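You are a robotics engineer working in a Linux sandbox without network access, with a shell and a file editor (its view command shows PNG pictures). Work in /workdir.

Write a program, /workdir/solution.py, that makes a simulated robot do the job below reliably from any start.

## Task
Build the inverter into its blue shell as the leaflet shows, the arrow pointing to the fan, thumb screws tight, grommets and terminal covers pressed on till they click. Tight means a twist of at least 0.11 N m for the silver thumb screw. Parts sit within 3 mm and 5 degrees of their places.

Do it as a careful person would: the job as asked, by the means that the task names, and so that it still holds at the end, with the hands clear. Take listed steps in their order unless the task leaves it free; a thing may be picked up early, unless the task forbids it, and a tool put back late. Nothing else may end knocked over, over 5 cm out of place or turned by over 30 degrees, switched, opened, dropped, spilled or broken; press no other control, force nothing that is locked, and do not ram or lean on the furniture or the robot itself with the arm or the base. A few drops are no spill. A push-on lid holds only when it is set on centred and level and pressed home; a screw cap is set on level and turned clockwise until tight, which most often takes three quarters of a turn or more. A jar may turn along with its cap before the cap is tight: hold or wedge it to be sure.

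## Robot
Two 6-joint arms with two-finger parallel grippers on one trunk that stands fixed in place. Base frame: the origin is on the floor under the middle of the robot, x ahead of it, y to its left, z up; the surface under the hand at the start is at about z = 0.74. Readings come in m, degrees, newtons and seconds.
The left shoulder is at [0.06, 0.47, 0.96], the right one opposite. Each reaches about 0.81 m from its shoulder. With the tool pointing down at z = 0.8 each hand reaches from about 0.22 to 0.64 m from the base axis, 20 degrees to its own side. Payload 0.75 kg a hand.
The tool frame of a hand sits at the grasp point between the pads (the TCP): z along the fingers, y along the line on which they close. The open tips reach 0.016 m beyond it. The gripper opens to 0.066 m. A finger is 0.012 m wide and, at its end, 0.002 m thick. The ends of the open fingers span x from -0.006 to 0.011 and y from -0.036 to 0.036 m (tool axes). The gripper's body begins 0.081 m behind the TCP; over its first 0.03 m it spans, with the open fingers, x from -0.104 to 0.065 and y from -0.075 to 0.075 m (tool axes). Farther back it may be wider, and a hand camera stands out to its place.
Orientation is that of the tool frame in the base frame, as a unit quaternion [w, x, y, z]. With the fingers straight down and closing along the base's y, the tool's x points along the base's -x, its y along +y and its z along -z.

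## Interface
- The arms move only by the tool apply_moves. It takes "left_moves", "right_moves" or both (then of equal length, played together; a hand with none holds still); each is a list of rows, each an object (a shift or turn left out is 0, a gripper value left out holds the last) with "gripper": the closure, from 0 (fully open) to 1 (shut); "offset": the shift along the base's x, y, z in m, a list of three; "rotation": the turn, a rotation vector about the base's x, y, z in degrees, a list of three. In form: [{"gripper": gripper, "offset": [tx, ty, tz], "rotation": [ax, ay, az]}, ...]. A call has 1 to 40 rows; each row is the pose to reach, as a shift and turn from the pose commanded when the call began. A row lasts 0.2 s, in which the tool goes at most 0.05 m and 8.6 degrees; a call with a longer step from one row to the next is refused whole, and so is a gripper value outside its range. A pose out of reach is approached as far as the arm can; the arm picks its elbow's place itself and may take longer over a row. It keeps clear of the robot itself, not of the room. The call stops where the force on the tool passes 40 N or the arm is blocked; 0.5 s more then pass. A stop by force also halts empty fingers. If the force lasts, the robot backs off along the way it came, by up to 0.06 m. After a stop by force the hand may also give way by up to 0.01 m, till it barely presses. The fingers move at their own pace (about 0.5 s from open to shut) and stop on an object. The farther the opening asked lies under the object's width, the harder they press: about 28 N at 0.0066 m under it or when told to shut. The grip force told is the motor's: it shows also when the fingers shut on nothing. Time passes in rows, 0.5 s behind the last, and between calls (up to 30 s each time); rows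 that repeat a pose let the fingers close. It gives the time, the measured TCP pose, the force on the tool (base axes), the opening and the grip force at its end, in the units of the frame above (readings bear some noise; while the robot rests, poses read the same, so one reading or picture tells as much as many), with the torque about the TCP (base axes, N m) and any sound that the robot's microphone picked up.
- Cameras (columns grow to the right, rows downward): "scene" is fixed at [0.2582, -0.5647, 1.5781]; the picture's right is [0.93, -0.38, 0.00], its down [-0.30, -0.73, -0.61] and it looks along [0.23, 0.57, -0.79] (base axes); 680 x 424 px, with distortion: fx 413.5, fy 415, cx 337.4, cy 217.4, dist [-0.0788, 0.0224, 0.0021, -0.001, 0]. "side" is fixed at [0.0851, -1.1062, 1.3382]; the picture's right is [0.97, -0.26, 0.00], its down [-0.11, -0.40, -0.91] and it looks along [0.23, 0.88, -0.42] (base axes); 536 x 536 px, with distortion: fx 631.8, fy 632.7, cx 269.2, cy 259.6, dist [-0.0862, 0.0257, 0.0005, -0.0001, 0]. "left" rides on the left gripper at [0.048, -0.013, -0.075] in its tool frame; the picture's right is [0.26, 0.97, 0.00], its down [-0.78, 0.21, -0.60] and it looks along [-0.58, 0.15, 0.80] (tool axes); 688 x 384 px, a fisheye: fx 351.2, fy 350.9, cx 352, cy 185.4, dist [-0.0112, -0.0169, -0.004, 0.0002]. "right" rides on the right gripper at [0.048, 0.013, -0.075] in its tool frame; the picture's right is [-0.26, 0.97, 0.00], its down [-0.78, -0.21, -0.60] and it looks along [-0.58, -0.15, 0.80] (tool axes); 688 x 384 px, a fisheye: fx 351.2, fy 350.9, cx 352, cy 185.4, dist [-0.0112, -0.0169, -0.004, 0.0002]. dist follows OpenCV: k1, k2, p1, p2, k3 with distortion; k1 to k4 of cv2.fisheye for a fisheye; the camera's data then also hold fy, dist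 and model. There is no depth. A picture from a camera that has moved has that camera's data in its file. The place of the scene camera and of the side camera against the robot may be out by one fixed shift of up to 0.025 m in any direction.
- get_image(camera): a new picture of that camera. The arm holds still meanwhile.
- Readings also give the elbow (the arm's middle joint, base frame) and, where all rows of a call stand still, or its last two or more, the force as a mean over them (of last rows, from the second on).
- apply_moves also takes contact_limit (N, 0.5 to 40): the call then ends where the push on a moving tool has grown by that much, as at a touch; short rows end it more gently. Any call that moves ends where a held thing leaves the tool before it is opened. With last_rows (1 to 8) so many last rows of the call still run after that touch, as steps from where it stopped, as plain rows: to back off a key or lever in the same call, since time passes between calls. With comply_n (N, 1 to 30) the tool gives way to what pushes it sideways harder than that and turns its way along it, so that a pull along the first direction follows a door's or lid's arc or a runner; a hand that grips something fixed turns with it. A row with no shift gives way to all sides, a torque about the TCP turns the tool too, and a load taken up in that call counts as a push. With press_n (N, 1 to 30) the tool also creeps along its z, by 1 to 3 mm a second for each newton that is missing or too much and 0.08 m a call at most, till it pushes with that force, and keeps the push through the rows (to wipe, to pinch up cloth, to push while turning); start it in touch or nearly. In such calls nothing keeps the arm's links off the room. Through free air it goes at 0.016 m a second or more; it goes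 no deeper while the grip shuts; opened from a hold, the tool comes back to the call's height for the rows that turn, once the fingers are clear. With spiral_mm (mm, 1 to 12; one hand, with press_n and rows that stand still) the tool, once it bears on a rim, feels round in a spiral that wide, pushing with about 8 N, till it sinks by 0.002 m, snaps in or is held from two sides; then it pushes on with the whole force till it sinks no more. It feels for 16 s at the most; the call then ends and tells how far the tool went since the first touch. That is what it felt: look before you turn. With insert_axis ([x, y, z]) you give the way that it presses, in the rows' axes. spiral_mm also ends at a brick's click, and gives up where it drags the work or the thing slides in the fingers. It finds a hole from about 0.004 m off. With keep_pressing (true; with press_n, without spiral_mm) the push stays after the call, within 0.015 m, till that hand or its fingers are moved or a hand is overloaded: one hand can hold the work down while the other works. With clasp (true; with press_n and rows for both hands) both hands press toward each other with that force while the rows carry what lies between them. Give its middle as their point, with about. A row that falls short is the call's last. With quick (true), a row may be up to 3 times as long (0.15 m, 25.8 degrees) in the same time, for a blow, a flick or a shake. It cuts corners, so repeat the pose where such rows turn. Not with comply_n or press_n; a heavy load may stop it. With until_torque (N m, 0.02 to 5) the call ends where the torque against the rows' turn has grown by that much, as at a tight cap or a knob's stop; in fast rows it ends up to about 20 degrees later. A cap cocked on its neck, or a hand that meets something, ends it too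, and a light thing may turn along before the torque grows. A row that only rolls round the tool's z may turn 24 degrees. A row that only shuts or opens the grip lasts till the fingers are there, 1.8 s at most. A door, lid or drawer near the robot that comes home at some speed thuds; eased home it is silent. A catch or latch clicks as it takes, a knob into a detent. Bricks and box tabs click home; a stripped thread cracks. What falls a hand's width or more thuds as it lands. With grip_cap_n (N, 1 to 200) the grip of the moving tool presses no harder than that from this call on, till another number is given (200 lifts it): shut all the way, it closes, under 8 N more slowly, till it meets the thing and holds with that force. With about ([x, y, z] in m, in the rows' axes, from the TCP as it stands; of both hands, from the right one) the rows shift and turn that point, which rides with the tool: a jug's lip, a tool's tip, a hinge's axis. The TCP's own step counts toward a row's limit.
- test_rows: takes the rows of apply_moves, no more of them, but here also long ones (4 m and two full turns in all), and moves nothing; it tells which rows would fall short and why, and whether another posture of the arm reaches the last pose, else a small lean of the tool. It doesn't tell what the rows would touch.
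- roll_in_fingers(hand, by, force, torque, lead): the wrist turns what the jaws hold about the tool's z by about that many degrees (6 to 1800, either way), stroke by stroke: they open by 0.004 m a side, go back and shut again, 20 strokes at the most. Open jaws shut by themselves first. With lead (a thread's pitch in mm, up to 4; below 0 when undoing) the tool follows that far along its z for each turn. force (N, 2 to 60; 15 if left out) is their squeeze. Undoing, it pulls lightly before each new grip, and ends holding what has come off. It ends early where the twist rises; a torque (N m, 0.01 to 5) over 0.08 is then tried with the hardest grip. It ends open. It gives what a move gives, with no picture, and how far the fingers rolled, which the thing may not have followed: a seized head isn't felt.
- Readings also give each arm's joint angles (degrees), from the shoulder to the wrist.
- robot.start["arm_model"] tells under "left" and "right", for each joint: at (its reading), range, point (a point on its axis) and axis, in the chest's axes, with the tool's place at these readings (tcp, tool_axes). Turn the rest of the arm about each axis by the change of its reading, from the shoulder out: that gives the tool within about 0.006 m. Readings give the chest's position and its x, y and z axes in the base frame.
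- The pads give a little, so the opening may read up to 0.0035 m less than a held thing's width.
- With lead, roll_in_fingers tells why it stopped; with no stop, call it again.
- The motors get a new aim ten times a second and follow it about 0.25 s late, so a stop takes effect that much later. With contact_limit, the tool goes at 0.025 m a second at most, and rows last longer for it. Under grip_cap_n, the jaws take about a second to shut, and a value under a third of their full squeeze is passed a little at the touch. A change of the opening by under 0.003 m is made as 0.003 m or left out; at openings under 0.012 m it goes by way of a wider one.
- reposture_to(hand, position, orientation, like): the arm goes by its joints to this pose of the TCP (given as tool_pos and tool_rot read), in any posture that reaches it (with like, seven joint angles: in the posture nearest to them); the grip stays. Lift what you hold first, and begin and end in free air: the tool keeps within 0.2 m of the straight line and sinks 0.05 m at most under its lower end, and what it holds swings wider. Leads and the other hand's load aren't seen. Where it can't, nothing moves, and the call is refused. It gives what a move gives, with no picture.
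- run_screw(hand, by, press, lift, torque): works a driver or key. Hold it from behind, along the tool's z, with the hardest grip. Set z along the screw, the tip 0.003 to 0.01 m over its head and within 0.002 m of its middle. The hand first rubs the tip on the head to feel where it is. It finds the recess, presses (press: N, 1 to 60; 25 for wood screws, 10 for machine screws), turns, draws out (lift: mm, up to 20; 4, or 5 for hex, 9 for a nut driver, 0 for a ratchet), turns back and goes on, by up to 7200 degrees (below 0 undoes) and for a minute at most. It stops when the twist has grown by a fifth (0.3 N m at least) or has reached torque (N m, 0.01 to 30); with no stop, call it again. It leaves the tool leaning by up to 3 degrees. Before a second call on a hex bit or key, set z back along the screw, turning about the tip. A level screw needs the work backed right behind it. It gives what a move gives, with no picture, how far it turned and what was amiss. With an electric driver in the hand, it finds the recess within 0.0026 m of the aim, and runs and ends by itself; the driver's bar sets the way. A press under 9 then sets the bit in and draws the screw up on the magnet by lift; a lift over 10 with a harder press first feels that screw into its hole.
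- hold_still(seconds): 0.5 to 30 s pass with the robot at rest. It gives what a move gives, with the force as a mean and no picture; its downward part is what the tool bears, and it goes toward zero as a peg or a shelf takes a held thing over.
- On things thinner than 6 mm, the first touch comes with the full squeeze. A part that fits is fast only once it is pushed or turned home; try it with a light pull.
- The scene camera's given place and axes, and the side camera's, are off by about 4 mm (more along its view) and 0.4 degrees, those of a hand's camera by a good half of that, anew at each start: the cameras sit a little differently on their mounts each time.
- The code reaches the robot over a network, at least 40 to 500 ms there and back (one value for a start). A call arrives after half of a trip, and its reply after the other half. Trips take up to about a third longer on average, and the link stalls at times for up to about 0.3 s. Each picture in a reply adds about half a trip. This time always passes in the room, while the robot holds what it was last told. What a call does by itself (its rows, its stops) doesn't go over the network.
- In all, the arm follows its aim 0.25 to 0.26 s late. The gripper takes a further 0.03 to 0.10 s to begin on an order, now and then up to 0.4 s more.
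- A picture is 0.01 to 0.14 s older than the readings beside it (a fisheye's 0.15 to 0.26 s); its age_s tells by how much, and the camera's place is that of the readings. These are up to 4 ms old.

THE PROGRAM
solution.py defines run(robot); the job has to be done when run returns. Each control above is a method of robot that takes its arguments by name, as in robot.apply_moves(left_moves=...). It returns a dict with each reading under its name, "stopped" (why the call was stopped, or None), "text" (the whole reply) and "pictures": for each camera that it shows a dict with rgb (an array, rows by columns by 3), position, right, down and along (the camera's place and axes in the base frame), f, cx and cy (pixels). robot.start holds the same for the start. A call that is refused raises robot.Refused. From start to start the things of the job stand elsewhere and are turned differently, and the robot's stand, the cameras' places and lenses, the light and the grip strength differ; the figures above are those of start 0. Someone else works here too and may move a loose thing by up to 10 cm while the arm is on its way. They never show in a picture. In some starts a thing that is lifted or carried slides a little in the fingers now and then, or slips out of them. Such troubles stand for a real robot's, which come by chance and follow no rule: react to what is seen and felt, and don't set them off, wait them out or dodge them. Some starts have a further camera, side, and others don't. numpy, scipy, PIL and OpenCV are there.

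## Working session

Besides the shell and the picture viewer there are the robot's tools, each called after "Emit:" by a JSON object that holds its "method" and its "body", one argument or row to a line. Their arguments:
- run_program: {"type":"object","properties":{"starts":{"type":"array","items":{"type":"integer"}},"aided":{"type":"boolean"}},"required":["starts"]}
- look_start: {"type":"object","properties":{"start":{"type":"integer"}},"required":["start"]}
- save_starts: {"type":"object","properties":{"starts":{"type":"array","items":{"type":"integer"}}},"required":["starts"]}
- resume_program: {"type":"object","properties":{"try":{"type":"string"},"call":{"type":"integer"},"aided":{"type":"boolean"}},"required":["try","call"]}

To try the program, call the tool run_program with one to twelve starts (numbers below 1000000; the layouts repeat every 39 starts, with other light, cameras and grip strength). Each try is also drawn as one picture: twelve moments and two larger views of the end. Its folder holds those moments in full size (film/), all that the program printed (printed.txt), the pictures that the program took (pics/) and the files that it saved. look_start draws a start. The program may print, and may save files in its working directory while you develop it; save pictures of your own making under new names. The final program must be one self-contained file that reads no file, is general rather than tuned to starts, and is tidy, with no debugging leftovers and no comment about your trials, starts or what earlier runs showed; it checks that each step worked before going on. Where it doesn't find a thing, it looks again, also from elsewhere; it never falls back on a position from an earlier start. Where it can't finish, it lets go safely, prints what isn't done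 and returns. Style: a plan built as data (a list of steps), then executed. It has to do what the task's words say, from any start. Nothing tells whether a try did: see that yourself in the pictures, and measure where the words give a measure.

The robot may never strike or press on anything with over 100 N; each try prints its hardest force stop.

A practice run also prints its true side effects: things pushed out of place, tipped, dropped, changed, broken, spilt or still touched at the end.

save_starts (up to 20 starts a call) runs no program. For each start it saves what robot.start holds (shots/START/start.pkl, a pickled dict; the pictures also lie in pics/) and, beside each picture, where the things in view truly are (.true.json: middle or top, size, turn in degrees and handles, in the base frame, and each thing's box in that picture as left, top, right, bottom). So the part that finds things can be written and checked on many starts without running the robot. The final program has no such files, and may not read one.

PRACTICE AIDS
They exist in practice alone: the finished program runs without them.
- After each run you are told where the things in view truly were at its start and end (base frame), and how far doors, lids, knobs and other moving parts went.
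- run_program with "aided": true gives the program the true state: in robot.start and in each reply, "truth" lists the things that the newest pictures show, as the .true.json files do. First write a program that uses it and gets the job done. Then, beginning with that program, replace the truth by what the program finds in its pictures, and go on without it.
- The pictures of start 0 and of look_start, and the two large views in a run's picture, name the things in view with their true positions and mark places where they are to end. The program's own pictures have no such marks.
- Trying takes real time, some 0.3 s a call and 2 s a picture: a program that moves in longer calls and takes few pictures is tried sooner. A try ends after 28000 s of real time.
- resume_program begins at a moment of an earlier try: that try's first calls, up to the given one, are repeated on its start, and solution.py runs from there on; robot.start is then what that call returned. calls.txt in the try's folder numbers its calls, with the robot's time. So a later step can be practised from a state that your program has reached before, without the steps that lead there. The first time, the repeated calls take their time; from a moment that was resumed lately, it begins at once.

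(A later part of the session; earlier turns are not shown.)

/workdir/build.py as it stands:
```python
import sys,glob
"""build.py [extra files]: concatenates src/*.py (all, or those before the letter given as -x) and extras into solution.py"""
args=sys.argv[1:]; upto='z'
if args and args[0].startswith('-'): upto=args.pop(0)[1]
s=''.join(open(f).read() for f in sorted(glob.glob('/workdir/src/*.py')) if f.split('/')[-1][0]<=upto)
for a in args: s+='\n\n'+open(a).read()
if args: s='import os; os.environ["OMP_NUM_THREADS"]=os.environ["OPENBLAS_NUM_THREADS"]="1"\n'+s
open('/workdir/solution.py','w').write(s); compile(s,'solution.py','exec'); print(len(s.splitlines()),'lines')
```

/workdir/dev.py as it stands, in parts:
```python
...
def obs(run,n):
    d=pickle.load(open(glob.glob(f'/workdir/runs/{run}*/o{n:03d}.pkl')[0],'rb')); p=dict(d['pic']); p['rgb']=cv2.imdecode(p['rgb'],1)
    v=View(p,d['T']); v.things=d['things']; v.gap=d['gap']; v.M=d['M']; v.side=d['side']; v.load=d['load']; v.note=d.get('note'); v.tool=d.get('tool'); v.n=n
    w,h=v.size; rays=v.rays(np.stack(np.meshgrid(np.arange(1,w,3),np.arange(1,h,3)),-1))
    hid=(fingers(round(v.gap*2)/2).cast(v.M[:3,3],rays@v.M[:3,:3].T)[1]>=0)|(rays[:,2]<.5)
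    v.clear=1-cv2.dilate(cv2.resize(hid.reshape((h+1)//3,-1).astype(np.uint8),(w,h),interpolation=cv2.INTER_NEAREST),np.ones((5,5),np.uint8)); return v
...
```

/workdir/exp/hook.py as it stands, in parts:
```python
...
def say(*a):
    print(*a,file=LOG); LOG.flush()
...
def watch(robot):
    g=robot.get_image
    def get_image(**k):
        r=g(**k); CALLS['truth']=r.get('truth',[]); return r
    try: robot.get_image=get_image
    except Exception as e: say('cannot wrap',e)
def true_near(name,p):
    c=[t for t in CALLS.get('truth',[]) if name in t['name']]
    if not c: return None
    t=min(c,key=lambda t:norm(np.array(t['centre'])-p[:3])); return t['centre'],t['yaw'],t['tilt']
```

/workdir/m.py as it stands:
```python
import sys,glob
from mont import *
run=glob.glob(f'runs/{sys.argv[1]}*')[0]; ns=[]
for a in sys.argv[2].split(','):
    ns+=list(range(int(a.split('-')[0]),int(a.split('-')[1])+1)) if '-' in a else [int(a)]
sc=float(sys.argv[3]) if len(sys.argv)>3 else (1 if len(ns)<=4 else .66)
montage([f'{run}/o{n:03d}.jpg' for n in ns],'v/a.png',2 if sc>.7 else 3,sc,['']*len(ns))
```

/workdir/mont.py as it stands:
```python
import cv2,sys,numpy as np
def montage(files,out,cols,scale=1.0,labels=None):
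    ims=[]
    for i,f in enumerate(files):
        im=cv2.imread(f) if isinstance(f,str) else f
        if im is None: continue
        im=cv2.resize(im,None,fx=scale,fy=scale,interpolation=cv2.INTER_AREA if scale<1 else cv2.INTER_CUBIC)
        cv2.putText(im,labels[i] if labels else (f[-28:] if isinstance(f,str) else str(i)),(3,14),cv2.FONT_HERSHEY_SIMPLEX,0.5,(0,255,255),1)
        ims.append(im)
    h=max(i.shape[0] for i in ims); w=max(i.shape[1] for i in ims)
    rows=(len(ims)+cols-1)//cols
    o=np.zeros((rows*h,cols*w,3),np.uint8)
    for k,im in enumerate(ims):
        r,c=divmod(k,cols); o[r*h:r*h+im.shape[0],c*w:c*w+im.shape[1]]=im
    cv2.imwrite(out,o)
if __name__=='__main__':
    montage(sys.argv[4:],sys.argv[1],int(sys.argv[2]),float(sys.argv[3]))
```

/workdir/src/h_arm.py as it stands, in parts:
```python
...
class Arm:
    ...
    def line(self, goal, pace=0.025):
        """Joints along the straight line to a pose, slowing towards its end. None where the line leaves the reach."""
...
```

```bash
cd /workdir; grep -v '^ o' runs/020_start27/log.txt | sed 's/bias=.*//' | cut -c1-190 | tail -75
```

```text
  advanced [ 0.28 -0.39 16.41  0.03  0.02  0.64] t=319.0 tip=[ 363.11 -204.68  783.75] F=[ 0.7 -1.2 -0.3] gap=18.1 grip=33.2 
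  seen [ 0.35 -0.54 16.45  0.   -0.05  0.59] (([0.364, -0.207, 0.785], 3.0, 87), ([0.39, -0.179, 0.771], 1.0, 88))
  h=0.009 [-0.37  0.12  9.67 -0.06  0.03  0.23] t=322.1 tip=[ 363.55 -197.94  784.26] F=[ 0.4  0.7 -1.5] gap=18.1 grip=33.2 
  seen [-0.23  0.15  9.69 -0.06 -0.    0.19] (([0.364, -0.2, 0.785], 1.0, 90), ([0.39, -0.179, 0.771], 1.0, 88))
  h=0.004 [ 0.49 -0.77  4.2  -0.03 -0.04 -0.15] t=325.0 tip=[ 362.63 -192.36  783.23] F=[-2.6 -0.7 -3.1] gap=18.1 grip=33.0 
  seen [ 0.4  -0.75  4.29  0.02 -0.04 -0.15] (([0.363, -0.195, 0.785], 1.0, 90), ([0.39, -0.18, 0.771], 1.0, 90))
  h=0 [-0.12  0.09  2.61  0.34 -0.13 -0.21] t=327.7 tip=[ 363.41 -190.77  783.81] F=[-5.  -6.1  2.2] gap=18.1 grip=33.0 
  seen [-0.01  0.05  2.59  0.26 -0.15 -0.25] (([0.364, -0.193, 0.785], 1.0, 90), ([0.391, -0.179, 0.771], 1.0, 88))
== hold [ 53.  48.  61.   9.  60. -42.] [-0.04  0.    0.05]
  holding t=338.9 tip=[389.02 -22.13 807.33] F=[ 0.5 -1.   0.8] gap=41.6 grip=33.3 
  F=5 [-0.46  0.47  2.22  0.22 -0.19 -0.1 ] t=341.3 tip=[ 363.94 -190.43  784.18] F=[-1.5 -4.8 -1.8] gap=18.1 grip=32.9 
     b t=340.0 tip=[389.   -22.15 807.33] F=[-0.3  3.6  8.4] gap=41.6 grip=33.7 
  seen [-0.42  0.43  2.19  0.28 -0.17 -0.15] (([0.365, -0.193, 0.786], 1.0, 90), ([0.391, -0.179, 0.771], 1.0, 88))
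  F=10 [-0.79  0.62  1.67  0.3  -0.04 -0.14] t=344.5 tip=[ 364.06 -189.82  784.54] F=[  0.2 -11.4  -0.9] gap=18.1 grip=32.2 
     b t=343.2 tip=[387.52 -24.23 807.75] F=[4.1 2.1 7.5] gap=41.6 grip=33.0 
  seen [-0.75  0.61  1.72  0.33 -0.03 -0.12] (([0.365, -0.193, 0.786], 1.0, 90), ([0.391, -0.179, 0.771], 1.0, 88))
  F=15 [-0.86  0.47  1.42  0.42 -0.07 -0.1 ] t=347.8 tip=[ 363.9  -189.57  784.64] F=[ -1.7 -16.2  -1.2] gap=18.1 grip=33.0 
     b t=346.5 tip=[387.52 -24.22 807.76] F=[5.1 5.8 6.9] gap=41.6 grip=33.7 
  seen [-0.83  0.41  1.48  0.44 -0.06 -0.12] (([0.365, -0.192, 0.786], 1.0, 90), ([0.391, -0.179, 0.771], 1.0, 88))
  F=20 [-1.03 -0.5   0.08  0.25  0.11 -0.17] t=351.0 tip=[ 362.93 -188.24  784.78] F=[ -5.  -22.7   0.8] gap=18.1 grip=33.2 
     b t=349.7 tip=[387.53 -24.38 807.78] F=[ 3.1 12.6  5.6] gap=41.6 grip=32.5 
  seen [-0.96 -0.4   0.17  0.26  0.1  -0.15] (([0.364, -0.191, 0.786], 2.0, 88), ([0.391, -0.179, 0.771], 1.0, 87))
  F=25 [-2.03 -0.57 -1.97  0.36  0.36 -0.12] t=354.2 tip=[ 362.83 -186.17  785.7 ] F=[ -4.5 -23.2  -2.6] gap=18.1 grip=33.2 
     b t=352.9 tip=[387.5  -24.78 807.68] F=[ 2.4 19.5  7.3] gap=41.6 grip=32.9 
  seen [-2.05 -0.48 -1.96  0.39  0.37 -0.15] (([0.364, -0.191, 0.786], 2.0, 87), ([0.39, -0.178, 0.771], 1.0, 87))
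  F=30 [-2.65 -3.24 -6.12  0.05  0.56 -0.33] t=357.4 tip=[ 360.14 -182.04  786.16] F=[ -5.5 -26.   -3.2] gap=18.1 grip=32.8 
     b t=356.0 tip=[387.07 -25.03 807.29] F=[-1.3 29.3  3. ] gap=41.6 grip=33.4 
  seen [-2.73 -3.13 -6.26  0.08  0.6  -0.32] (([0.361, -0.188, 0.787], 2.0, 87), ([0.388, -0.175, 0.772], 0.0, 87))
  F=35 [ -3.97  -5.15 -10.69  -0.16   1.07  -0.44] t=360.5 tip=[ 358.28 -177.43  787.3 ] F=[ -4.5 -25.6  -3.7] gap=18.1 grip=32.9 
     b t=359.2 tip=[385.76 -26.83 807.23] F=[-2.3 31.8  1.1] gap=41.8 grip=33.0 
  seen [ -3.91  -5.08 -10.58  -0.17   1.06  -0.42] (([0.359, -0.184, 0.788], 2.0, 87), ([0.386, -0.171, 0.772], 1.0, 87))
  result [-3.36 -4.71 -8.2   0.22  0.88 -0.59] (([0.359, -0.186, 0.785], 2.0, 89), ([0.385, -0.173, 0.771], 1.0, 89))
== red right 1.65 [  -3.   64.   52.   45.   82. -123.] [ 18.  31. 114.  73.  42.  49.] [ 0.71  0.   -0.71]
  settle n=0 left=0.41 [-0.41  0.18  0.09  0.03 -0.07  0.12]
  picked t=396.8 tip=[ 583.55 -353.48  779.13] F=[-1.2 -0.4 -1.3] gap=18.1 grip=32.7 
  inhand [ 0.29 -0.1  -0.23  0.    0.18  0.06] (([0.359, -0.186, 0.785], 2.0, 89), ([0.385, -0.173, 0.771], 1.0, 89))
  hover [-0.8  -0.7  41.19 -0.13 -0.04  0.36]
  glided [ 1.76 -2.05 23.44  0.27 -0.16 -0.51]
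  seen [ 1.88 -1.92 23.45  0.29 -0.2  -0.41]
  settle n=8 left=1.67 [-0.45  2.34  2.19  1.11  0.6   0.78]
  seen [-0.74  2.06 19.25  1.1   0.65  0.73] sd [0.39 0.63 0.36 0.64 0.66 1.48]
  settle n=3 left=1.20 [-0.36  2.09  2.62  0.71  0.32  1.46]
(([0.359, -0.186, 0.785], 2.0, 89), ([0.385, -0.173, 0.771], 1.0, 89))
  advanced [-0.6  -2.84 13.29 -0.32  0.3   1.54] t=426.6 tip=[ 414.4  -205.64  783.55] F=[ 1.9  0.8 -1.1] gap=18.1 grip=33.3 
  seen [-0.55 -2.76 13.33 -0.33  0.3   1.57] (([0.359, -0.186, 0.785], 2.0, 89), ([0.385, -0.173, 0.771], 1.0, 89))
  h=0.009 [ 1.64 -2.81 10.39  0.   -0.21 -0.39] t=429.5 tip=[ 414.26 -202.81  781.25] F=[-0.3 -2.  -1. ] gap=18.1 grip=32.5 
  seen [ 1.69 -2.93 10.44 -0.02 -0.22 -0.4 ] (([0.359, -0.186, 0.786], 2.0, 88), ([0.385, -0.173, 0.771], 1.0, 88))
  h=0.004 [ 2.7   0.5   8.51  0.15 -0.34 -0.21] t=432.5 tip=[ 417.55 -200.94  780.14] F=[-1.3 -5.  -1.2] gap=18.1 grip=32.7 
  seen [ 2.62  0.5   8.53  0.11 -0.29 -0.23] (([0.36, -0.184, 0.786], 3.0, 88), ([0.387, -0.171, 0.771], 2.0, 88))
  h=0 [ 1.74  2.11  5.67  0.36 -0.31  0.18] t=435.5 tip=[ 419.11 -198.06  780.96] F=[ 4.1 -5.4 -0.1] gap=18.1 grip=33.1 
  seen [ 1.67  2.09  5.72  0.32 -0.28  0.16] (([0.361, -0.182, 0.786], 3.0, 88), ([0.388, -0.168, 0.771], 2.0, 88))
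== hold [ 53.  49.  60.   9.  60. -42.] [-0.04  0.    0.05]
  holding t=446.0 tip=[387.18 -22.22 806.55] F=[ 5.8 -8.1  3.1] gap=41.6 grip=32.7 
  F=5 [ 1.62  1.79  5.39  0.38 -0.17  0.08] t=448.5 tip=[ 418.81 -197.8   781.02] F=[ 1.5 -5.5  0.3] gap=18.1 grip=33.0 
     b t=447.1 tip=[387.18 -22.11 806.65] F=[ 3.5  0.1 11. ] gap=41.6 grip=32.5 
  seen [ 1.66  1.85  5.41  0.4  -0.18  0.1 ] (([0.362, -0.18, 0.786], 2.0, 88), ([0.389, -0.167, 0.771], 1.0, 88))
  F=10 [ 1.47  1.72  5.2   0.19 -0.21  0.46] t=451.6 tip=[ 418.77 -197.6   781.13] F=[  1.9 -12.1  -0.6] gap=18.1 grip=32.8 
     b t=450.3 tip=[387.2  -22.24 806.65] F=[2.1 5.1 7.5] gap=41.6 grip=33.1 
  seen [ 1.38  1.79  5.15  0.2  -0.19  0.45] (([0.362, -0.18, 0.786], 2.0, 88), ([0.389, -0.167, 0.771], 1.0, 88))
  F=15 [ 1.24  1.71  5.04  0.21 -0.14  0.48] t=454.8 tip=[ 418.75 -197.42  781.31] F=[  2.5 -17.5   0.5] gap=18.1 grip=32.8 
     b t=453.5 tip=[387.07 -22.57 806.66] F=[ 6.2  5.  10.4] gap=41.6 grip=33.3 
  seen [ 1.21  1.76  5.03  0.22 -0.14  0.48] (([0.362, -0.18, 0.786], 2.0, 88), ([0.389, -0.167, 0.771], 1.0, 88))
  F=20 [ 0.97  1.7   4.64  0.13 -0.04  0.46] t=458.2 tip=[ 418.74 -197.    781.56] F=[ -0.4 -25.2  -0.5] gap=18.1 grip=32.5 
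     b t=456.9 tip=[386.96 -22.76 806.66] F=[-4.5 23.7  4. ] gap=41.6 grip=32.9 
  seen [ 0.99  1.79  4.62  0.16 -0.05  0.47] (([0.362, -0.18, 0.786], 2.0, 87), ([0.389, -0.167, 0.771], 1.0, 87))
  F=25 [0.25 1.89 2.67 0.34 0.11 0.53] t=461.7 tip=[ 418.88 -195.02  782.19] F=[  1.5 -26.6  -2.4] gap=18.1 grip=32.4 
     b t=460.3 tip=[386.74 -23.19 806.37] F=[ 3.4 17.8  6.8] gap=41.8 grip=32.3 
  seen [0.2  1.89 2.74 0.31 0.12 0.51] (([0.362, -0.18, 0.786], 3.0, 87), ([0.389, -0.167, 0.771], 1.0, 87))
  F=30 [-0.78 -1.47 -2.9  -0.31  0.36  0.51] t=465.0 tip=[ 415.58 -189.43  783.  ] F=[  0.1 -27.1  -0.3] gap=17.8 grip=32.8 
     b t=463.7 tip=[379.99 -28.51 806.61] F=[-7.5 31.2  1.8] gap=41.8 grip=33.4 
  seen [-0.8  -1.38 -2.95 -0.27  0.36  0.51] (([0.359, -0.176, 0.786], 4.0, 87), ([0.385, -0.162, 0.771], 2.0, 87))
  F=35 [ -3.16  -8.01 -13.56  -1.27   0.97   0.02] t=468.3 tip=[ 409.1  -178.72  784.95] F=[ -3.2 -24.3  -0.1] gap=17.8 grip=33.2 
     b t=467.0 tip=[374.4  -34.49 807.57] F=[-7.6 30.3  0.4] gap=41.8 grip=32.6 
  seen [ -3.16  -8.06 -13.6   -1.22   0.97   0.  ] (([0.352, -0.166, 0.786], 4.0, 87), ([0.378, -0.152, 0.771], 3.0, 87))
  result [ -4.23  -7.12 -14.71  -1.46   1.24   0.52] (([0.354, -0.168, 0.786], 5.0, 88), ([0.38, -0.153, 0.771], 4.0, 88))
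```

```bash
cd /workdir; grep -n -E '!!|^==' runs/020_start27/log.txt | cut -c1-190; grep -c . runs/020_start27/calls.txt; python m.py 020 15,18,19,20,24,28 .66
```

```text
1:== calib
11:== cover right 1.78 [ 28.  62.  56. -50.  57.  98.] [ 21.  27. 126.  84.  42.  38.] [ 0.71  0.   -0.71]
40:== hold [ 53.  48.  61.   9.  60. -42.] [-0.04  0.    0.05]
73:== red right 1.65 [  -3.   64.   52.   45.   82. -123.] [ 18.  31. 114.  73.  42.  49.] [ 0.71  0.   -0.71]
102:== hold [ 53.  49.  60.   9.  60. -42.] [-0.04  0.    0.05]
278
```

View /workdir/v/a.png

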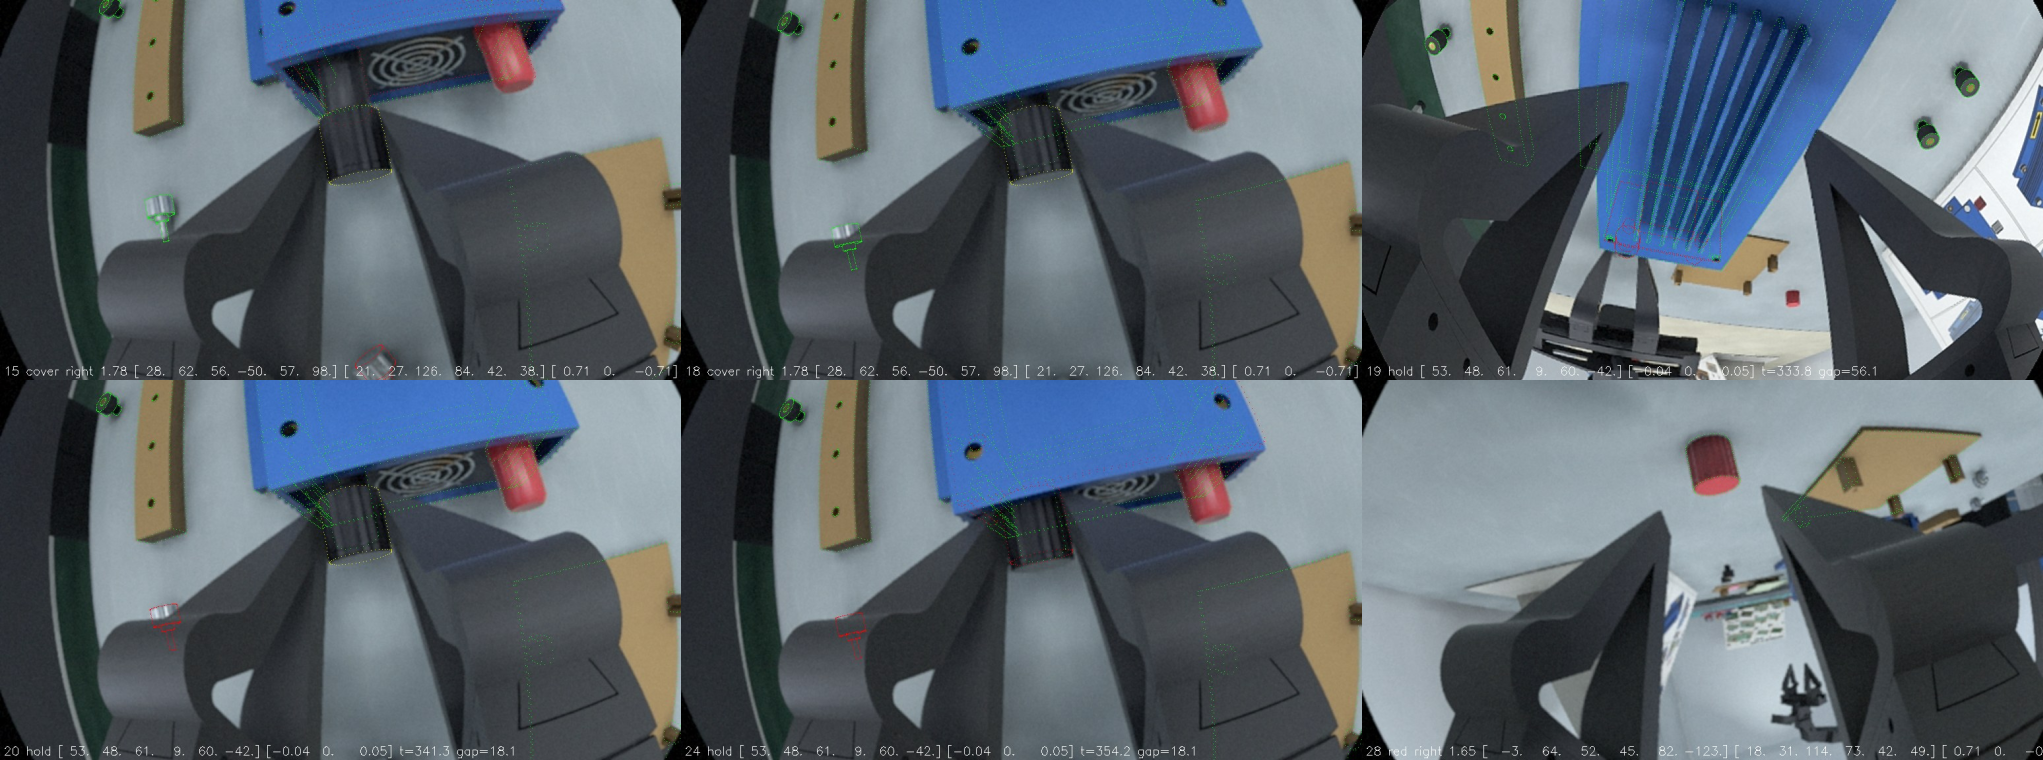

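```bash
cd /workdir; grep -n -E ' 3(2[2-9]|3[89]|4[01])\.' runs/020_start27/calls.txt | cut -c1-150; cat > exp/e7.py <<'E'
def run(robot):
    side='right'
    def show(tag,r,pic=True):
        g=robot.get_image(camera=side); CALLS['truth']=g['truth']; p=np.array(r[side+'_tool_pos'])
        say(tag,p*1e3,'F',r[side+'_contact_force'],'L',np.array(r['left_tool_pos'])*1e3,r['left_contact_force'],true_near('cover',p),true_near('fan',p),true_near('upper',p),
            [l for x in (r,g) for l in x['text'].split('\n') if l and not l.startswith(('time','left','right','chest'))])
        return r
    mv=lambda rows,**k: robot.apply_moves(**{side+'_moves':rows},**k)
    r=show('start',robot.start); say(r['text'])
    for k in range(3): r=show('pull',mv([{'offset':[0,-.004,0]}]*3))
    r=show('press',mv([{}]*8,press_n=5,insert_axis=[0,1,0]) )
    for F in (10,15,20,25,30): r=show(f'press{F}',mv([{}]*8,press_n=F,insert_axis=[0,1,0]))
    for k in range(8): r=show('pull',mv([{'offset':[0,-.006,0]}]*3))
E
python build.py exp/hook.py exp/e7.py
```

```text
172:172 322.1 s apply_moves
173:173 322.3 s get_image
174:174 325.0 s apply_moves
175:175 325.2 s get_image
176:176 327.7 s apply_moves
177:177 327.9 s get_image
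181:181 338.9 s apply_moves
182:182 340.0 s apply_moves
183:183 341.3 s apply_moves
184:184 341.5 s get_image
1268 lines
```

```bash
cd /workdir; grep -n -E ' 3(59|6[0-9])\.' runs/020_start27/calls.txt | cut -c1-150; cat > exp/e7.py <<'E'
def run(robot):
    side='right'
    def show(tag,r,pic=True):
        g=robot.get_image(camera=side); CALLS['truth']=g['truth']; p=np.array(r[side+'_tool_pos'])
        say(tag,p*1e3,'F',r[side+'_contact_force'],true_near('cover',p),true_near('fan',p),true_near('upper',p),
            [l for x in (r,g) for l in x['text'].split('\n') if l and not l.startswith(('time','left','right','chest'))])
        return r
    mv=lambda rows,**k: robot.apply_moves(**{side+'_moves':rows},**k)
    r=show('start',robot.start)
    for k in range(8): r=show('pull',mv([{'offset':[0,-.004,0]}]*3))
E
python build.py exp/hook.py exp/e7.py
```

```text
200:200 359.2 s apply_moves
201:201 360.5 s apply_moves
202:202 360.8 s get_image
203:203 362.4 s apply_moves
204:204 363.5 s apply_moves
205:205 364.7 s apply_moves
206:206 365.8 s apply_moves
207:207 367.3 s apply_moves
1265 lines
```

Emit:
{"method": "resume_program", "body": {
  "try": "020_start27",
  "call": 206,
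  "aided": true
}}

```text
start 27: the program ran to its end; ended at 379 s after 17 calls; force stops 0; side effects: cs upper is still touched; cs cover black is still touched; picture: runs/021_start27/film.png
truly, at the start (base frame, m): blue lower shell middle [0.388, -0.063, 0.769], turned 91.0 degrees; pale green insulating liner middle [0.425, 0.245, 0.758], turned -90.0 degrees; tested circuit board middle [0.298, 0.236, 0.764], turned -19.0 degrees; pink thermal pad middle [0.49, 0.241, 0.745], turned -88.0 degrees; blue finned upper shell middle [0.343, -0.472, 0.761], turned 93.0 degrees; black fan end middle [0.47, -0.249, 0.771], turned 180.0 degrees; black outlet end middle [0.47, -0.32, 0.77], turned 0.0 degrees; black rubber grommet middle [0.54, -0.044, 0.749], turned 99.0 degrees; silver thumb screw middle [0.323, 0.105, 0.747], turned 103.0 degrees; black rubber grommet middle [0.537, 0.005, 0.749], turned -156.0 degrees; silver thumb screw middle [0.258, -0.213, 0.747], turned -85.0 degrees; black rubber grommet middle [0.218, 0.037, 0.749], turned 100.0 degrees; silver thumb screw middle [0.402, 0.094, 0.747], turned -140.0 degrees; black rubber grommet middle [0.21, -0.059, 0.749], turned -29.0 degrees; silver thumb screw middle [0.354, -0.299, 0.747], turned -62.0 degrees; black terminal cover middle [0.659, -0.304, 0.749], turned 76.0 degrees
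truly, at the end (base frame, m): blue lower shell middle [0.378, -0.065, 0.769], turned 92.0 degrees; pale green insulating liner middle [0.425, 0.245, 0.758], turned -90.0 degrees; tested circuit board middle [0.298, 0.236, 0.764], turned -19.0 degrees; pink thermal pad middle [0.49, 0.241, 0.745], turned -88.0 degrees; blue finned upper shell middle [0.379, -0.063, 0.793], turned -88.0 degrees; black fan end middle [0.384, -0.182, 0.772], turned 2.0 degrees; black outlet end middle [0.375, 0.04, 0.77], turned -178.0 degrees; black rubber grommet middle [0.54, -0.044, 0.749], turned 99.0 degrees; silver thumb screw middle [0.323, 0.105, 0.747], turned 103.0 degrees; black rubber grommet middle [0.537, 0.005, 0.749], turned -156.0 degrees; silver thumb screw middle [0.258, -0.213, 0.747], turned -85.0 degrees; black rubber grommet middle [0.218, 0.037, 0.749], turned 100.0 degrees; silver thumb screw middle [0.402, 0.094, 0.747], turned -140.0 degrees; black rubber grommet middle [0.21, -0.059, 0.749], turned -29.0 degrees; silver thumb screw middle [0.354, -0.299, 0.747], turned -62.0 degrees; black terminal cover middle [0.36, -0.213, 0.787], turned 1.0 degrees
```

```bash
cd /workdir; cat runs/021_start27/log.txt | cut -c1-300; python - <<'E'
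from dev import *
ims=[]
for n in (14,17,20,23,24,27):
    v=obs('020',n); ims.append(cv2.resize((255*(v.rgb[:230,240:600,::-1]/255.)**.6).astype(np.uint8),None,fx=1.9,fy=1.9,interpolation=cv2.INTER_CUBIC))
cv2.imwrite('v/a.png',np.vstack([np.hstack(ims[:3]),np.hstack(ims[3:])]))
E
```

```text
start [ 367.8 -197.5  797.4] F [1.5, -0.6, -2.7] ([0.36, -0.186, 0.787], 2.0, 88) ([0.387, -0.173, 0.772], 1.0, 88) ([0.383, -0.058, 0.792], -89.0, 0) ['taken']
pull [ 367.7 -197.6  797.4] F [2.7, 3.3, -4.5] ([0.36, -0.186, 0.787], 2.0, 88) ([0.387, -0.173, 0.772], 1.0, 88) ([0.383, -0.058, 0.792], -89.0, 0) ['taken']
pull [ 367.8 -198.6  797.9] F [4.4, 7.3, -4.2] ([0.36, -0.187, 0.788], 2.0, 88) ([0.386, -0.173, 0.773], 1.0, 88) ([0.383, -0.057, 0.792], -89.0, 0) ['taken']
pull [ 367.3 -201.5  797.8] F [7.2, 10.7, -5.2] ([0.359, -0.19, 0.787], 1.0, 90) ([0.386, -0.176, 0.773], 1.0, 90) ([0.383, -0.057, 0.792], -89.0, 0) ['taken']
pull [ 366.3 -203.1  798.1] F [6.7, 13.7, -6.9] ([0.358, -0.191, 0.788], 1.0, 90) ([0.385, -0.177, 0.773], 1.0, 90) ([0.382, -0.059, 0.792], -89.0, 1) ['taken']
pull [ 365.5 -205.   798.6] F [7.2, 16.4, -6.4] ([0.357, -0.193, 0.788], 1.0, 90) ([0.384, -0.179, 0.774], 1.0, 90) ([0.38, -0.061, 0.793], -89.0, 1) ['taken']
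pull [ 364.9 -206.8  799.4] F [7.2, 17.6, -5.8] ([0.357, -0.195, 0.789], 2.0, 90) ([0.383, -0.181, 0.774], 2.0, 90) ([0.379, -0.062, 0.793], -88.0, 1) ['taken']
pull [ 364.2 -209.   799.9] F [5.9, 20.0, -6.4] ([0.356, -0.197, 0.79], 2.0, 90) ([0.383, -0.183, 0.775], 2.0, 90) ([0.378, -0.064, 0.794], -88.0, 1) ['taken']
pull [ 368.2 -225.4  797.6] F [6.5, 3.4, -4.3] ([0.36, -0.213, 0.787], 1.0, 89) ([0.384, -0.182, 0.772], 2.0, 88) ([0.379, -0.063, 0.793], -88.0, 0) ['heard: pop', 'taken']
```

View /workdir/v/a.png

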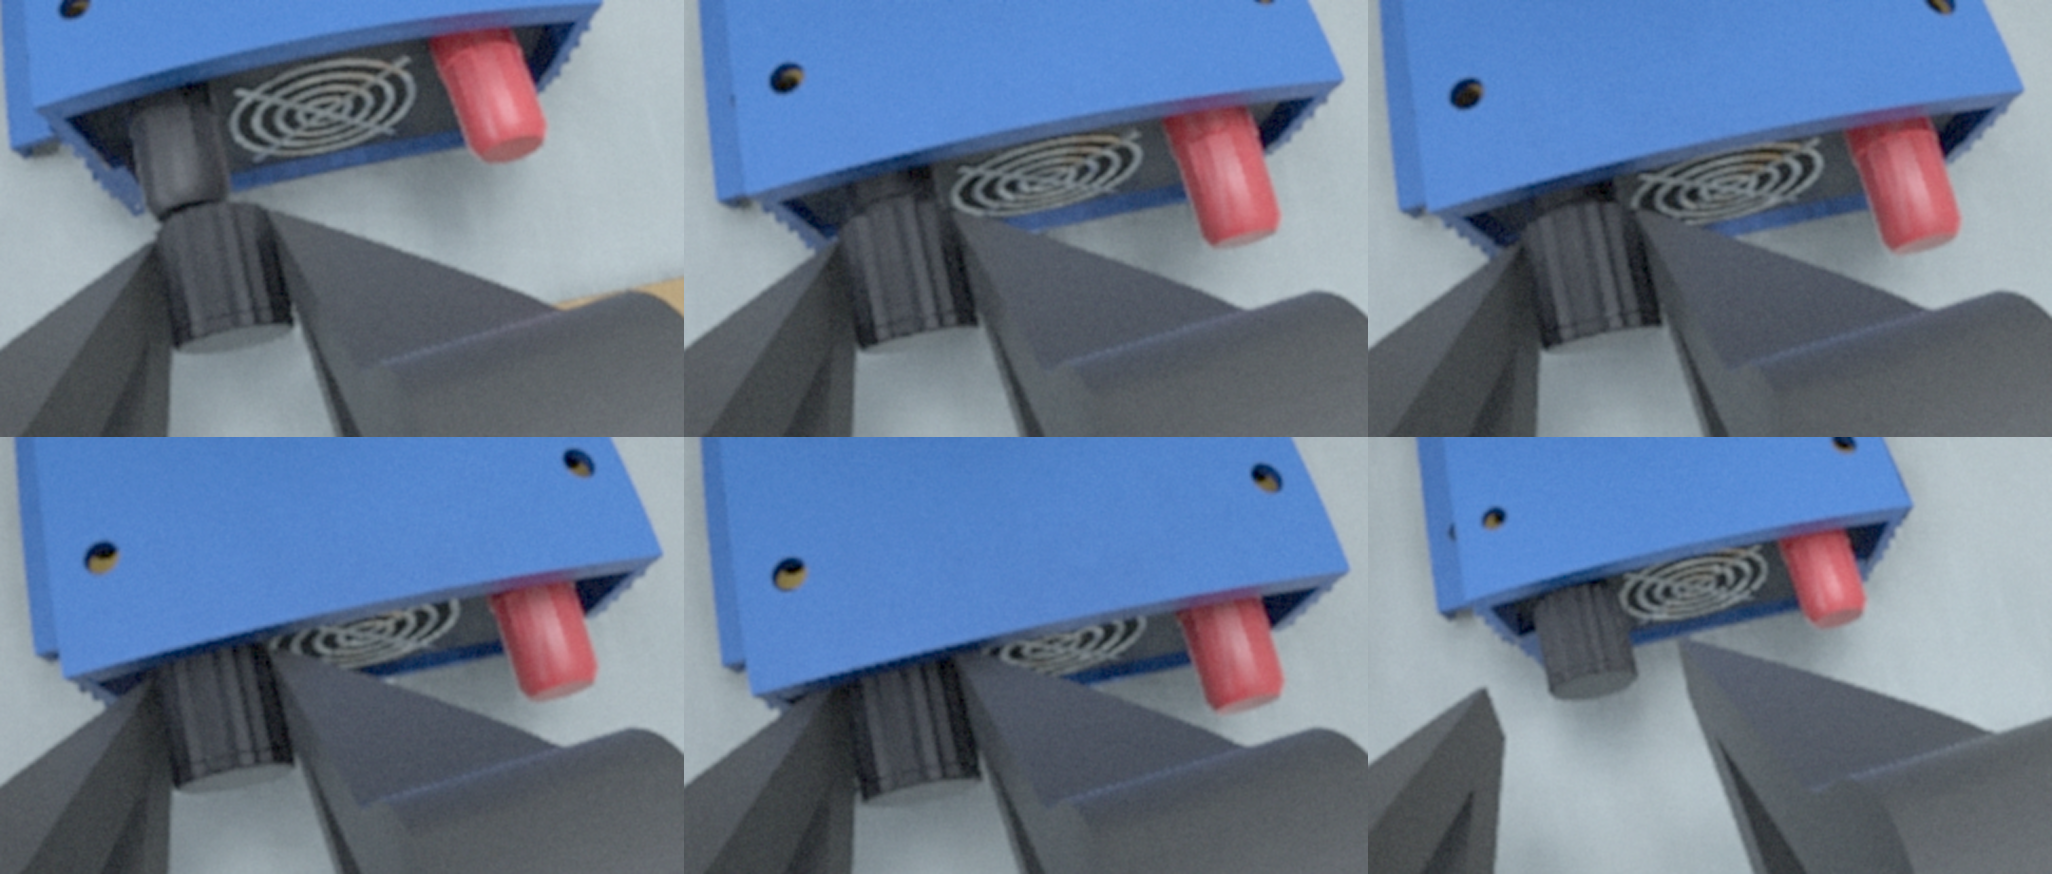

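```bash
cd /workdir; cat > exp/e7.py <<'E'
def run(robot):
    side='right'
    def show(tag,r,pic=True):
        p=np.array(r[side+'_tool_pos'])
        say(tag,r['time'],p*1e3,'F',r[side+'_contact_force'],r['left_contact_force'],
            [l for x in (r,) for l in x['text'].split('\n') if l and not l.startswith(('time','left','right','chest'))])
        return r
    r=show('start',robot.start)
    show('hold',robot.hold_still(seconds=2))
    for k in range(3): show('pull',robot.apply_moves(right_moves=[{'offset':[0,-.006,0]}]*3))
    for k in range(3): show('back',robot.apply_moves(right_moves=[{'offset':[0,.006,0]}]*3))
    for k in range(9): r=show('push',robot.apply_moves(right_moves=[{'offset':[0,.004,0]}]*8,left_moves=[{'offset':[0,-.004,-.001]}]*8))
E
python build.py exp/hook.py exp/e7.py
```

```text
1267 lines
```

Emit:
{"method": "resume_program", "body": {
  "try": "020_start27",
  "call": 183
}}

```text
start 27: the program ran to its end; ended at 372 s after 16 calls; force stops 1, the hardest at 40 N; side effects: cs upper is still touched; cs cover black is still touched; picture: runs/022_start27/film.png
truly, at the start (base frame, m): blue lower shell middle [0.388, -0.063, 0.769], turned 91.0 degrees; pale green insulating liner middle [0.425, 0.245, 0.758], turned -90.0 degrees; tested circuit board middle [0.298, 0.236, 0.764], turned -19.0 degrees; pink thermal pad middle [0.49, 0.241, 0.745], turned -88.0 degrees; blue finned upper shell middle [0.343, -0.472, 0.761], turned 93.0 degrees; black fan end middle [0.47, -0.249, 0.771], turned 180.0 degrees; black outlet end middle [0.47, -0.32, 0.77], turned 0.0 degrees; black rubber grommet middle [0.54, -0.044, 0.749], turned 99.0 degrees; silver thumb screw middle [0.323, 0.105, 0.747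], turned 103.0 degrees; black rubber grommet middle [0.537, 0.005, 0.749], turned -156.0 degrees; silver thumb screw middle [0.258, -0.213, 0.747], turned -85.0 degrees; black rubber grommet middle [0.218, 0.037, 0.749], turned 100.0 degrees; silver thumb screw middle [0.402, 0.094, 0.747], turned -140.0 degrees; black rubber grommet middle [0.21, -0.059, 0.749], turned -29.0 degrees; silver thumb screw middle [0.354, -0.299, 0.747], turned -62.0 degrees; black terminal cover middle [0.659, -0.304, 0.749], turned 76.0 degrees
truly, at the end (base frame, m): blue lower shell middle [0.393, -0.061, 0.769], turned 90.0 degrees; pale green insulating liner middle [0.425, 0.245, 0.758], turned -90.0 degrees; tested circuit board middle [0.298, 0.236, 0.764], turned -19.0 degrees; pink thermal pad middle [0.49, 0.241, 0.745], turned -88.0 degrees; blue finned upper shell middle [0.394, -0.064, 0.791], turned -90.0 degrees; black fan end middle [0.393, -0.178, 0.771], turned 0.0 degrees; black outlet end middle [0.394, 0.044, 0.77], turned 180.0 degrees; black rubber grommet middle [0.54, -0.044, 0.749], turned 99.0 degrees; silver thumb screw middle [0.323, 0.105, 0.747], turned 103.0 degrees; black rubber grommet middle [0.537, 0.005, 0.749], turned -156.0 degrees; silver thumb screw middle [0.258, -0.213, 0.747], turned -85.0 degrees; black rubber grommet middle [0.218, 0.037, 0.749], turned 100.0 degrees; silver thumb screw middle [0.402, 0.094, 0.747], turned -140.0 degrees; black rubber grommet middle [0.21, -0.059, 0.749], turned -29.0 degrees; silver thumb screw middle [0.354, -0.299, 0.747], turned -62.0 degrees; black terminal cover middle [0.366, -0.19, 0.786], turned 1.0 degrees
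```

```bash
cd /workdir; cat runs/022_start27/log.txt | cut -c1-300
```

```text
start 341.3 [ 372.3 -208.2  795.1] F [-2.2, -5.2, -1.2] [-0.6, 4.3, 9.0] []
hold 344.0 [ 372.3 -208.1  795.3] F [-1.7, -5.5, -1.6] [-1.0, 4.1, 8.4] []
pull 345.3 [ 372.1 -209.   795.9] F [4.5, 3.4, -4.3] [0.1, 3.3, 8.5] []
pull 346.6 [ 372.3 -213.9  795.5] F [4.6, 3.5, -5.9] [0.1, 3.2, 7.4] []
pull 347.9 [ 372.2 -220.3  794.3] F [6.2, 3.2, -5.9] [0.0, 3.2, 7.4] []
back 349.2 [ 370.8 -217.3  794.5] F [2.9, -1.5, -3.2] [0.1, 3.3, 8.5] []
back 350.6 [ 370.1 -213.2  794.6] F [-1.3, -3.1, -2.1] [0.0, 3.6, 9.5] []
back 351.9 [ 370.6 -208.2  795.6] F [-5.0, -7.3, -0.6] [0.5, 3.9, 7.7] []
push 354.2 [ 371.5 -207.7  795.4] F [-6.7, -13.2, 1.7] [-5.8, 13.6, 5.8] []
push 356.5 [ 371.4 -206.5  795. ] F [-10.5, -18.5, 3.9] [-10.0, 21.2, 10.4] ['heard: snap']
push 358.8 [ 371.7 -206.4  795. ] F [-13.2, -25.0, 8.0] [-13.2, 25.2, 11.7] []
push 361.1 [ 372.1 -204.5  794.7] F [-14.2, -27.8, 8.9] [-14.4, 29.1, 13.0] []
push 363.4 [ 372.5 -201.8  794.1] F [-15.3, -32.1, 11.0] [-15.0, 32.8, 14.2] []
push 364.5 [ 372.7 -202.1  794.2] F [-0.5, -1.7, 2.7] [3.0, -4.0, 5.8] ['stops so far: 1, the hardest at 40 N', 'stopped in row 2 (left hand): the force on the tool passed its limit at 40 N (the readings are from after the stop); the commanded pose is now the measured one']
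push 366.8 [ 372.6 -201.9  794.3] F [-4.6, -8.7, 4.2] [-12.3, 19.7, -0.3] ['stops so far: 1, the hardest at 40 N']
push 369.1 [ 372.9 -201.5  794.2] F [-9.1, -17.3, 8.2] [-14.9, 26.2, 2.9] ['stops so far: 1, the hardest at 40 N']
push 371.4 [ 373.2 -200.9  794.2] F [-10.5, -21.1, 11.5] [-17.3, 31.1, 4.9] ['stops so far: 1, the hardest at 40 N']
```

```bash
cd /workdir; tail -3 runs/019_start27/calls.txt; cat > exp/e7.py <<'E'
def run(robot):
    watch(robot); side='left'
    def axis(r):
        w,x,y,z=r[side+'_tool_rot']; return Rotation.from_quat([x,y,z,w]).as_matrix()[:,2]
    mv=lambda rows,**k: robot.apply_moves(**{side+'_moves':rows},**k)
    r=mv([{'offset':[-.0005,-.001,.005]}]*3); ax=axis(r); say(r[side+'_tool_pos']); aim=r[side+'_joint angles'][6]
    for k in range(12):
        r=mv([{'rotation':(-ax*d).tolist()} for d in range(20,281,20)]); aim+=280
        r=mv([{'gripper':1}]*2); line=[]
        for j in range(7):
            r=mv([{'rotation':(ax*d).tolist()} for d in (20,40,40)]); aim-=40
            line.append('%.2f/%.2f'%(r[side+'_joint angles'][6]-aim,r[side+'_moment'][2])+(' HEARD '+r['text'].split('heard')[1][:12] if 'heard' in r['text'] else ''))
        g=r[side+'_finger_gap'],r[side+'_grasp_force']; r=mv([{'gripper':.65}]*2); robot.get_image(camera=side); p=np.array(r[side+'_tool_pos'])
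        say(k,' '.join(line),p*1e3,g,true_near('screw',p),true_near('upper',p))
E
python build.py exp/hook.py exp/e7.py
```

```text
225 421.9 s get_image
226 424.4 s apply_moves
227 424.6 s get_image
1269 lines
```

Emit:
{"method": "resume_program", "body": {
  "try": "019_start27",
  "call": 226,
  "aided": true
}}

```text
start 27: the program ran to its end; ended at 621 s after 133 calls; force stops 0; side effects: none; picture: runs/023_start27/film.png
truly, at the start (base frame, m): blue lower shell middle [0.388, -0.063, 0.769], turned 91.0 degrees; pale green insulating liner middle [0.425, 0.245, 0.758], turned -90.0 degrees; tested circuit board middle [0.298, 0.236, 0.764], turned -19.0 degrees; pink thermal pad middle [0.49, 0.241, 0.745], turned -88.0 degrees; blue finned upper shell middle [0.343, -0.472, 0.761], turned 93.0 degrees; black fan end middle [0.47, -0.249, 0.771], turned 180.0 degrees; black outlet end middle [0.47, -0.32, 0.77], turned 0.0 degrees; black rubber grommet middle [0.54, -0.044, 0.749], turned 99.0 degrees; silver thumb screw middle [0.323, 0.105, 0.747], turned 103.0 degrees; black rubber grommet middle [0.537, 0.005, 0.749], turned -156.0 degrees; silver thumb screw middle [0.258, -0.213, 0.747], turned -85.0 degrees; black rubber grommet middle [0.218, 0.037, 0.749], turned 100.0 degrees; silver thumb screw middle [0.402, 0.094, 0.747], turned -140.0 degrees; black rubber grommet middle [0.21, -0.059, 0.749], turned -29.0 degrees; silver thumb screw middle [0.354, -0.299, 0.747], turned -62.0 degrees; black terminal cover middle [0.659, -0.304, 0.749], turned 76.0 degrees
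truly, at the end (base frame, m): blue lower shell middle [0.399, -0.079, 0.769], turned 85.0 degrees; pale green insulating liner middle [0.425, 0.245, 0.758], turned -90.0 degrees; tested circuit board middle [0.298, 0.236, 0.764], turned -19.0 degrees; pink thermal pad middle [0.49, 0.241, 0.745], turned -88.0 degrees; blue finned upper shell middle [0.4, -0.08, 0.791], turned -96.0 degrees; black fan end middle [0.388, -0.195, 0.771], turned -5.0 degrees; black outlet end middle [0.41, 0.026, 0.77], turned 175.0 degrees; black rubber grommet middle [0.54, -0.044, 0.749], turned 99.0 degrees; silver thumb screw middle [0.323, 0.105, 0.747], turned 103.0 degrees; black rubber grommet middle [0.537, 0.005, 0.749], turned -156.0 degrees; silver thumb screw middle [0.258, -0.213, 0.747], turned -85.0 degrees; black rubber grommet middle [0.218, 0.037, 0.749], turned 100.0 degrees; silver thumb screw middle [0.446, 0.018, 0.806], turned 53.0 degrees; black rubber grommet middle [0.21, -0.059, 0.749], turned -29.0 degrees; silver thumb screw middle [0.354, -0.299, 0.747], turned -62.0 degrees; black terminal cover middle [0.659, -0.304, 0.749], turned 76.0 degrees
```

```bash
cd /workdir; cat runs/023_start27/log.txt | cut -c1-300
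```

```text
[0.4306, 0.0513, 0.8194]
0 -0.40/0.05 -0.10/0.07 0.10/0.03 0.30/0.05 0.40/0.04 0.70/0.05 0.10/0.00 [439.9  58.6 818.6] (0.0, 22.4) ([0.426, 0.032, 0.806], 60.0, 0) ([0.389, -0.069, 0.791], -90.0, 0)
1 -0.30/0.04 -0.20/0.06 0.10/0.03 0.30/0.01 0.40/0.04 0.10/-0.01 0.40/0.00 [435.2  62.5 801.4] (0.0, 23.0) ([0.443, 0.022, 0.806], 54.0, 0) ([0.397, -0.076, 0.791], -94.0, 0)
2 -0.10/0.06 -0.10/0.03 0.20/0.02 0.30/0.02 0.60/0.02 0.20/0.01 0.00/-0.03 [432.6  58.7 804.8] (0.0, 25.9) ([0.445, 0.02, 0.806], 53.0, 0) ([0.399, -0.079, 0.791], -95.0, 0)
3 -0.40/-0.01 -0.20/0.05 -0.10/0.06 0.20/0.02 0.30/0.01 0.30/0.02 0.20/0.00 [432.7  59.1 804. ] (0.0, 25.3) ([0.445, 0.019, 0.806], 53.0, 0) ([0.399, -0.079, 0.791], -95.0, 0)
4 -0.30/-0.02 -0.20/0.05 -0.10/0.05 0.10/0.02 0.20/0.03 0.50/0.01 0.20/-0.04 [433.5  58.3 804.2] (0.0, 25.6) ([0.446, 0.019, 0.806], 53.0, 0) ([0.4, -0.079, 0.791], -96.0, 0)
5 -0.50/0.01 -0.30/0.08 -0.00/0.02 0.20/0.01 0.30/0.05 0.40/0.01 0.50/-0.02 [432.3  59.1 802.6] (0.0, 25.9) ([0.446, 0.019, 0.806], 53.0, 0) ([0.4, -0.079, 0.791], -96.0, 0)
6 -0.40/0.05 -0.30/0.00 -0.00/0.02 0.30/0.02 0.30/0.01 0.40/-0.03 0.00/0.00 [431.9  59.8 801. ] (0.0, 25.7) ([0.446, 0.018, 0.806], 53.0, 0) ([0.4, -0.08, 0.791], -96.0, 0)
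7 -0.30/0.03 -0.10/0.03 0.20/0.00 0.50/0.03 0.30/0.02 0.40/0.00 0.50/0.00 [432.2  58.7 802.7] (0.0, 25.5) ([0.446, 0.018, 0.806], 53.0, 0) ([0.4, -0.08, 0.791], -96.0, 0)
8 -0.10/0.05 0.10/0.03 -0.10/0.01 0.30/0.06 0.30/0.00 0.60/0.02 0.50/-0.01 [432.4  58.2 804.1] (0.0, 25.3) ([0.446, 0.018, 0.806], 53.0, 0) ([0.4, -0.08, 0.791], -96.0, 0)
9 -0.30/0.00 -0.10/0.02 -0.00/0.05 0.30/-0.01 0.20/0.02 0.30/0.01 0.10/-0.05 [431.8  60.1 800.9] (0.0, 26.0) ([0.446, 0.018, 0.806], 53.0, 0) ([0.4, -0.08, 0.791], -96.0, 0)
10 -0.00/0.01 -0.30/0.06 -0.20/-0.01 0.20/0.05 0.40/0.04 0.30/0.00 0.40/-0.02 [431.6  59.  801.3] (0.0, 26.0) ([0.446, 0.018, 0.806], 53.0, 0) ([0.4, -0.08, 0.791], -96.0, 0)
11 -0.30/0.02 -0.10/0.02 0.20/0.02 0.10/0.04 0.50/0.01 0.60/0.01 0.50/0.01 [432.6  58.4 804. ] (0.0, 25.3) ([0.446, 0.018, 0.806], 53.0, 0) ([0.4, -0.08, 0.791], -96.0, 0)
```

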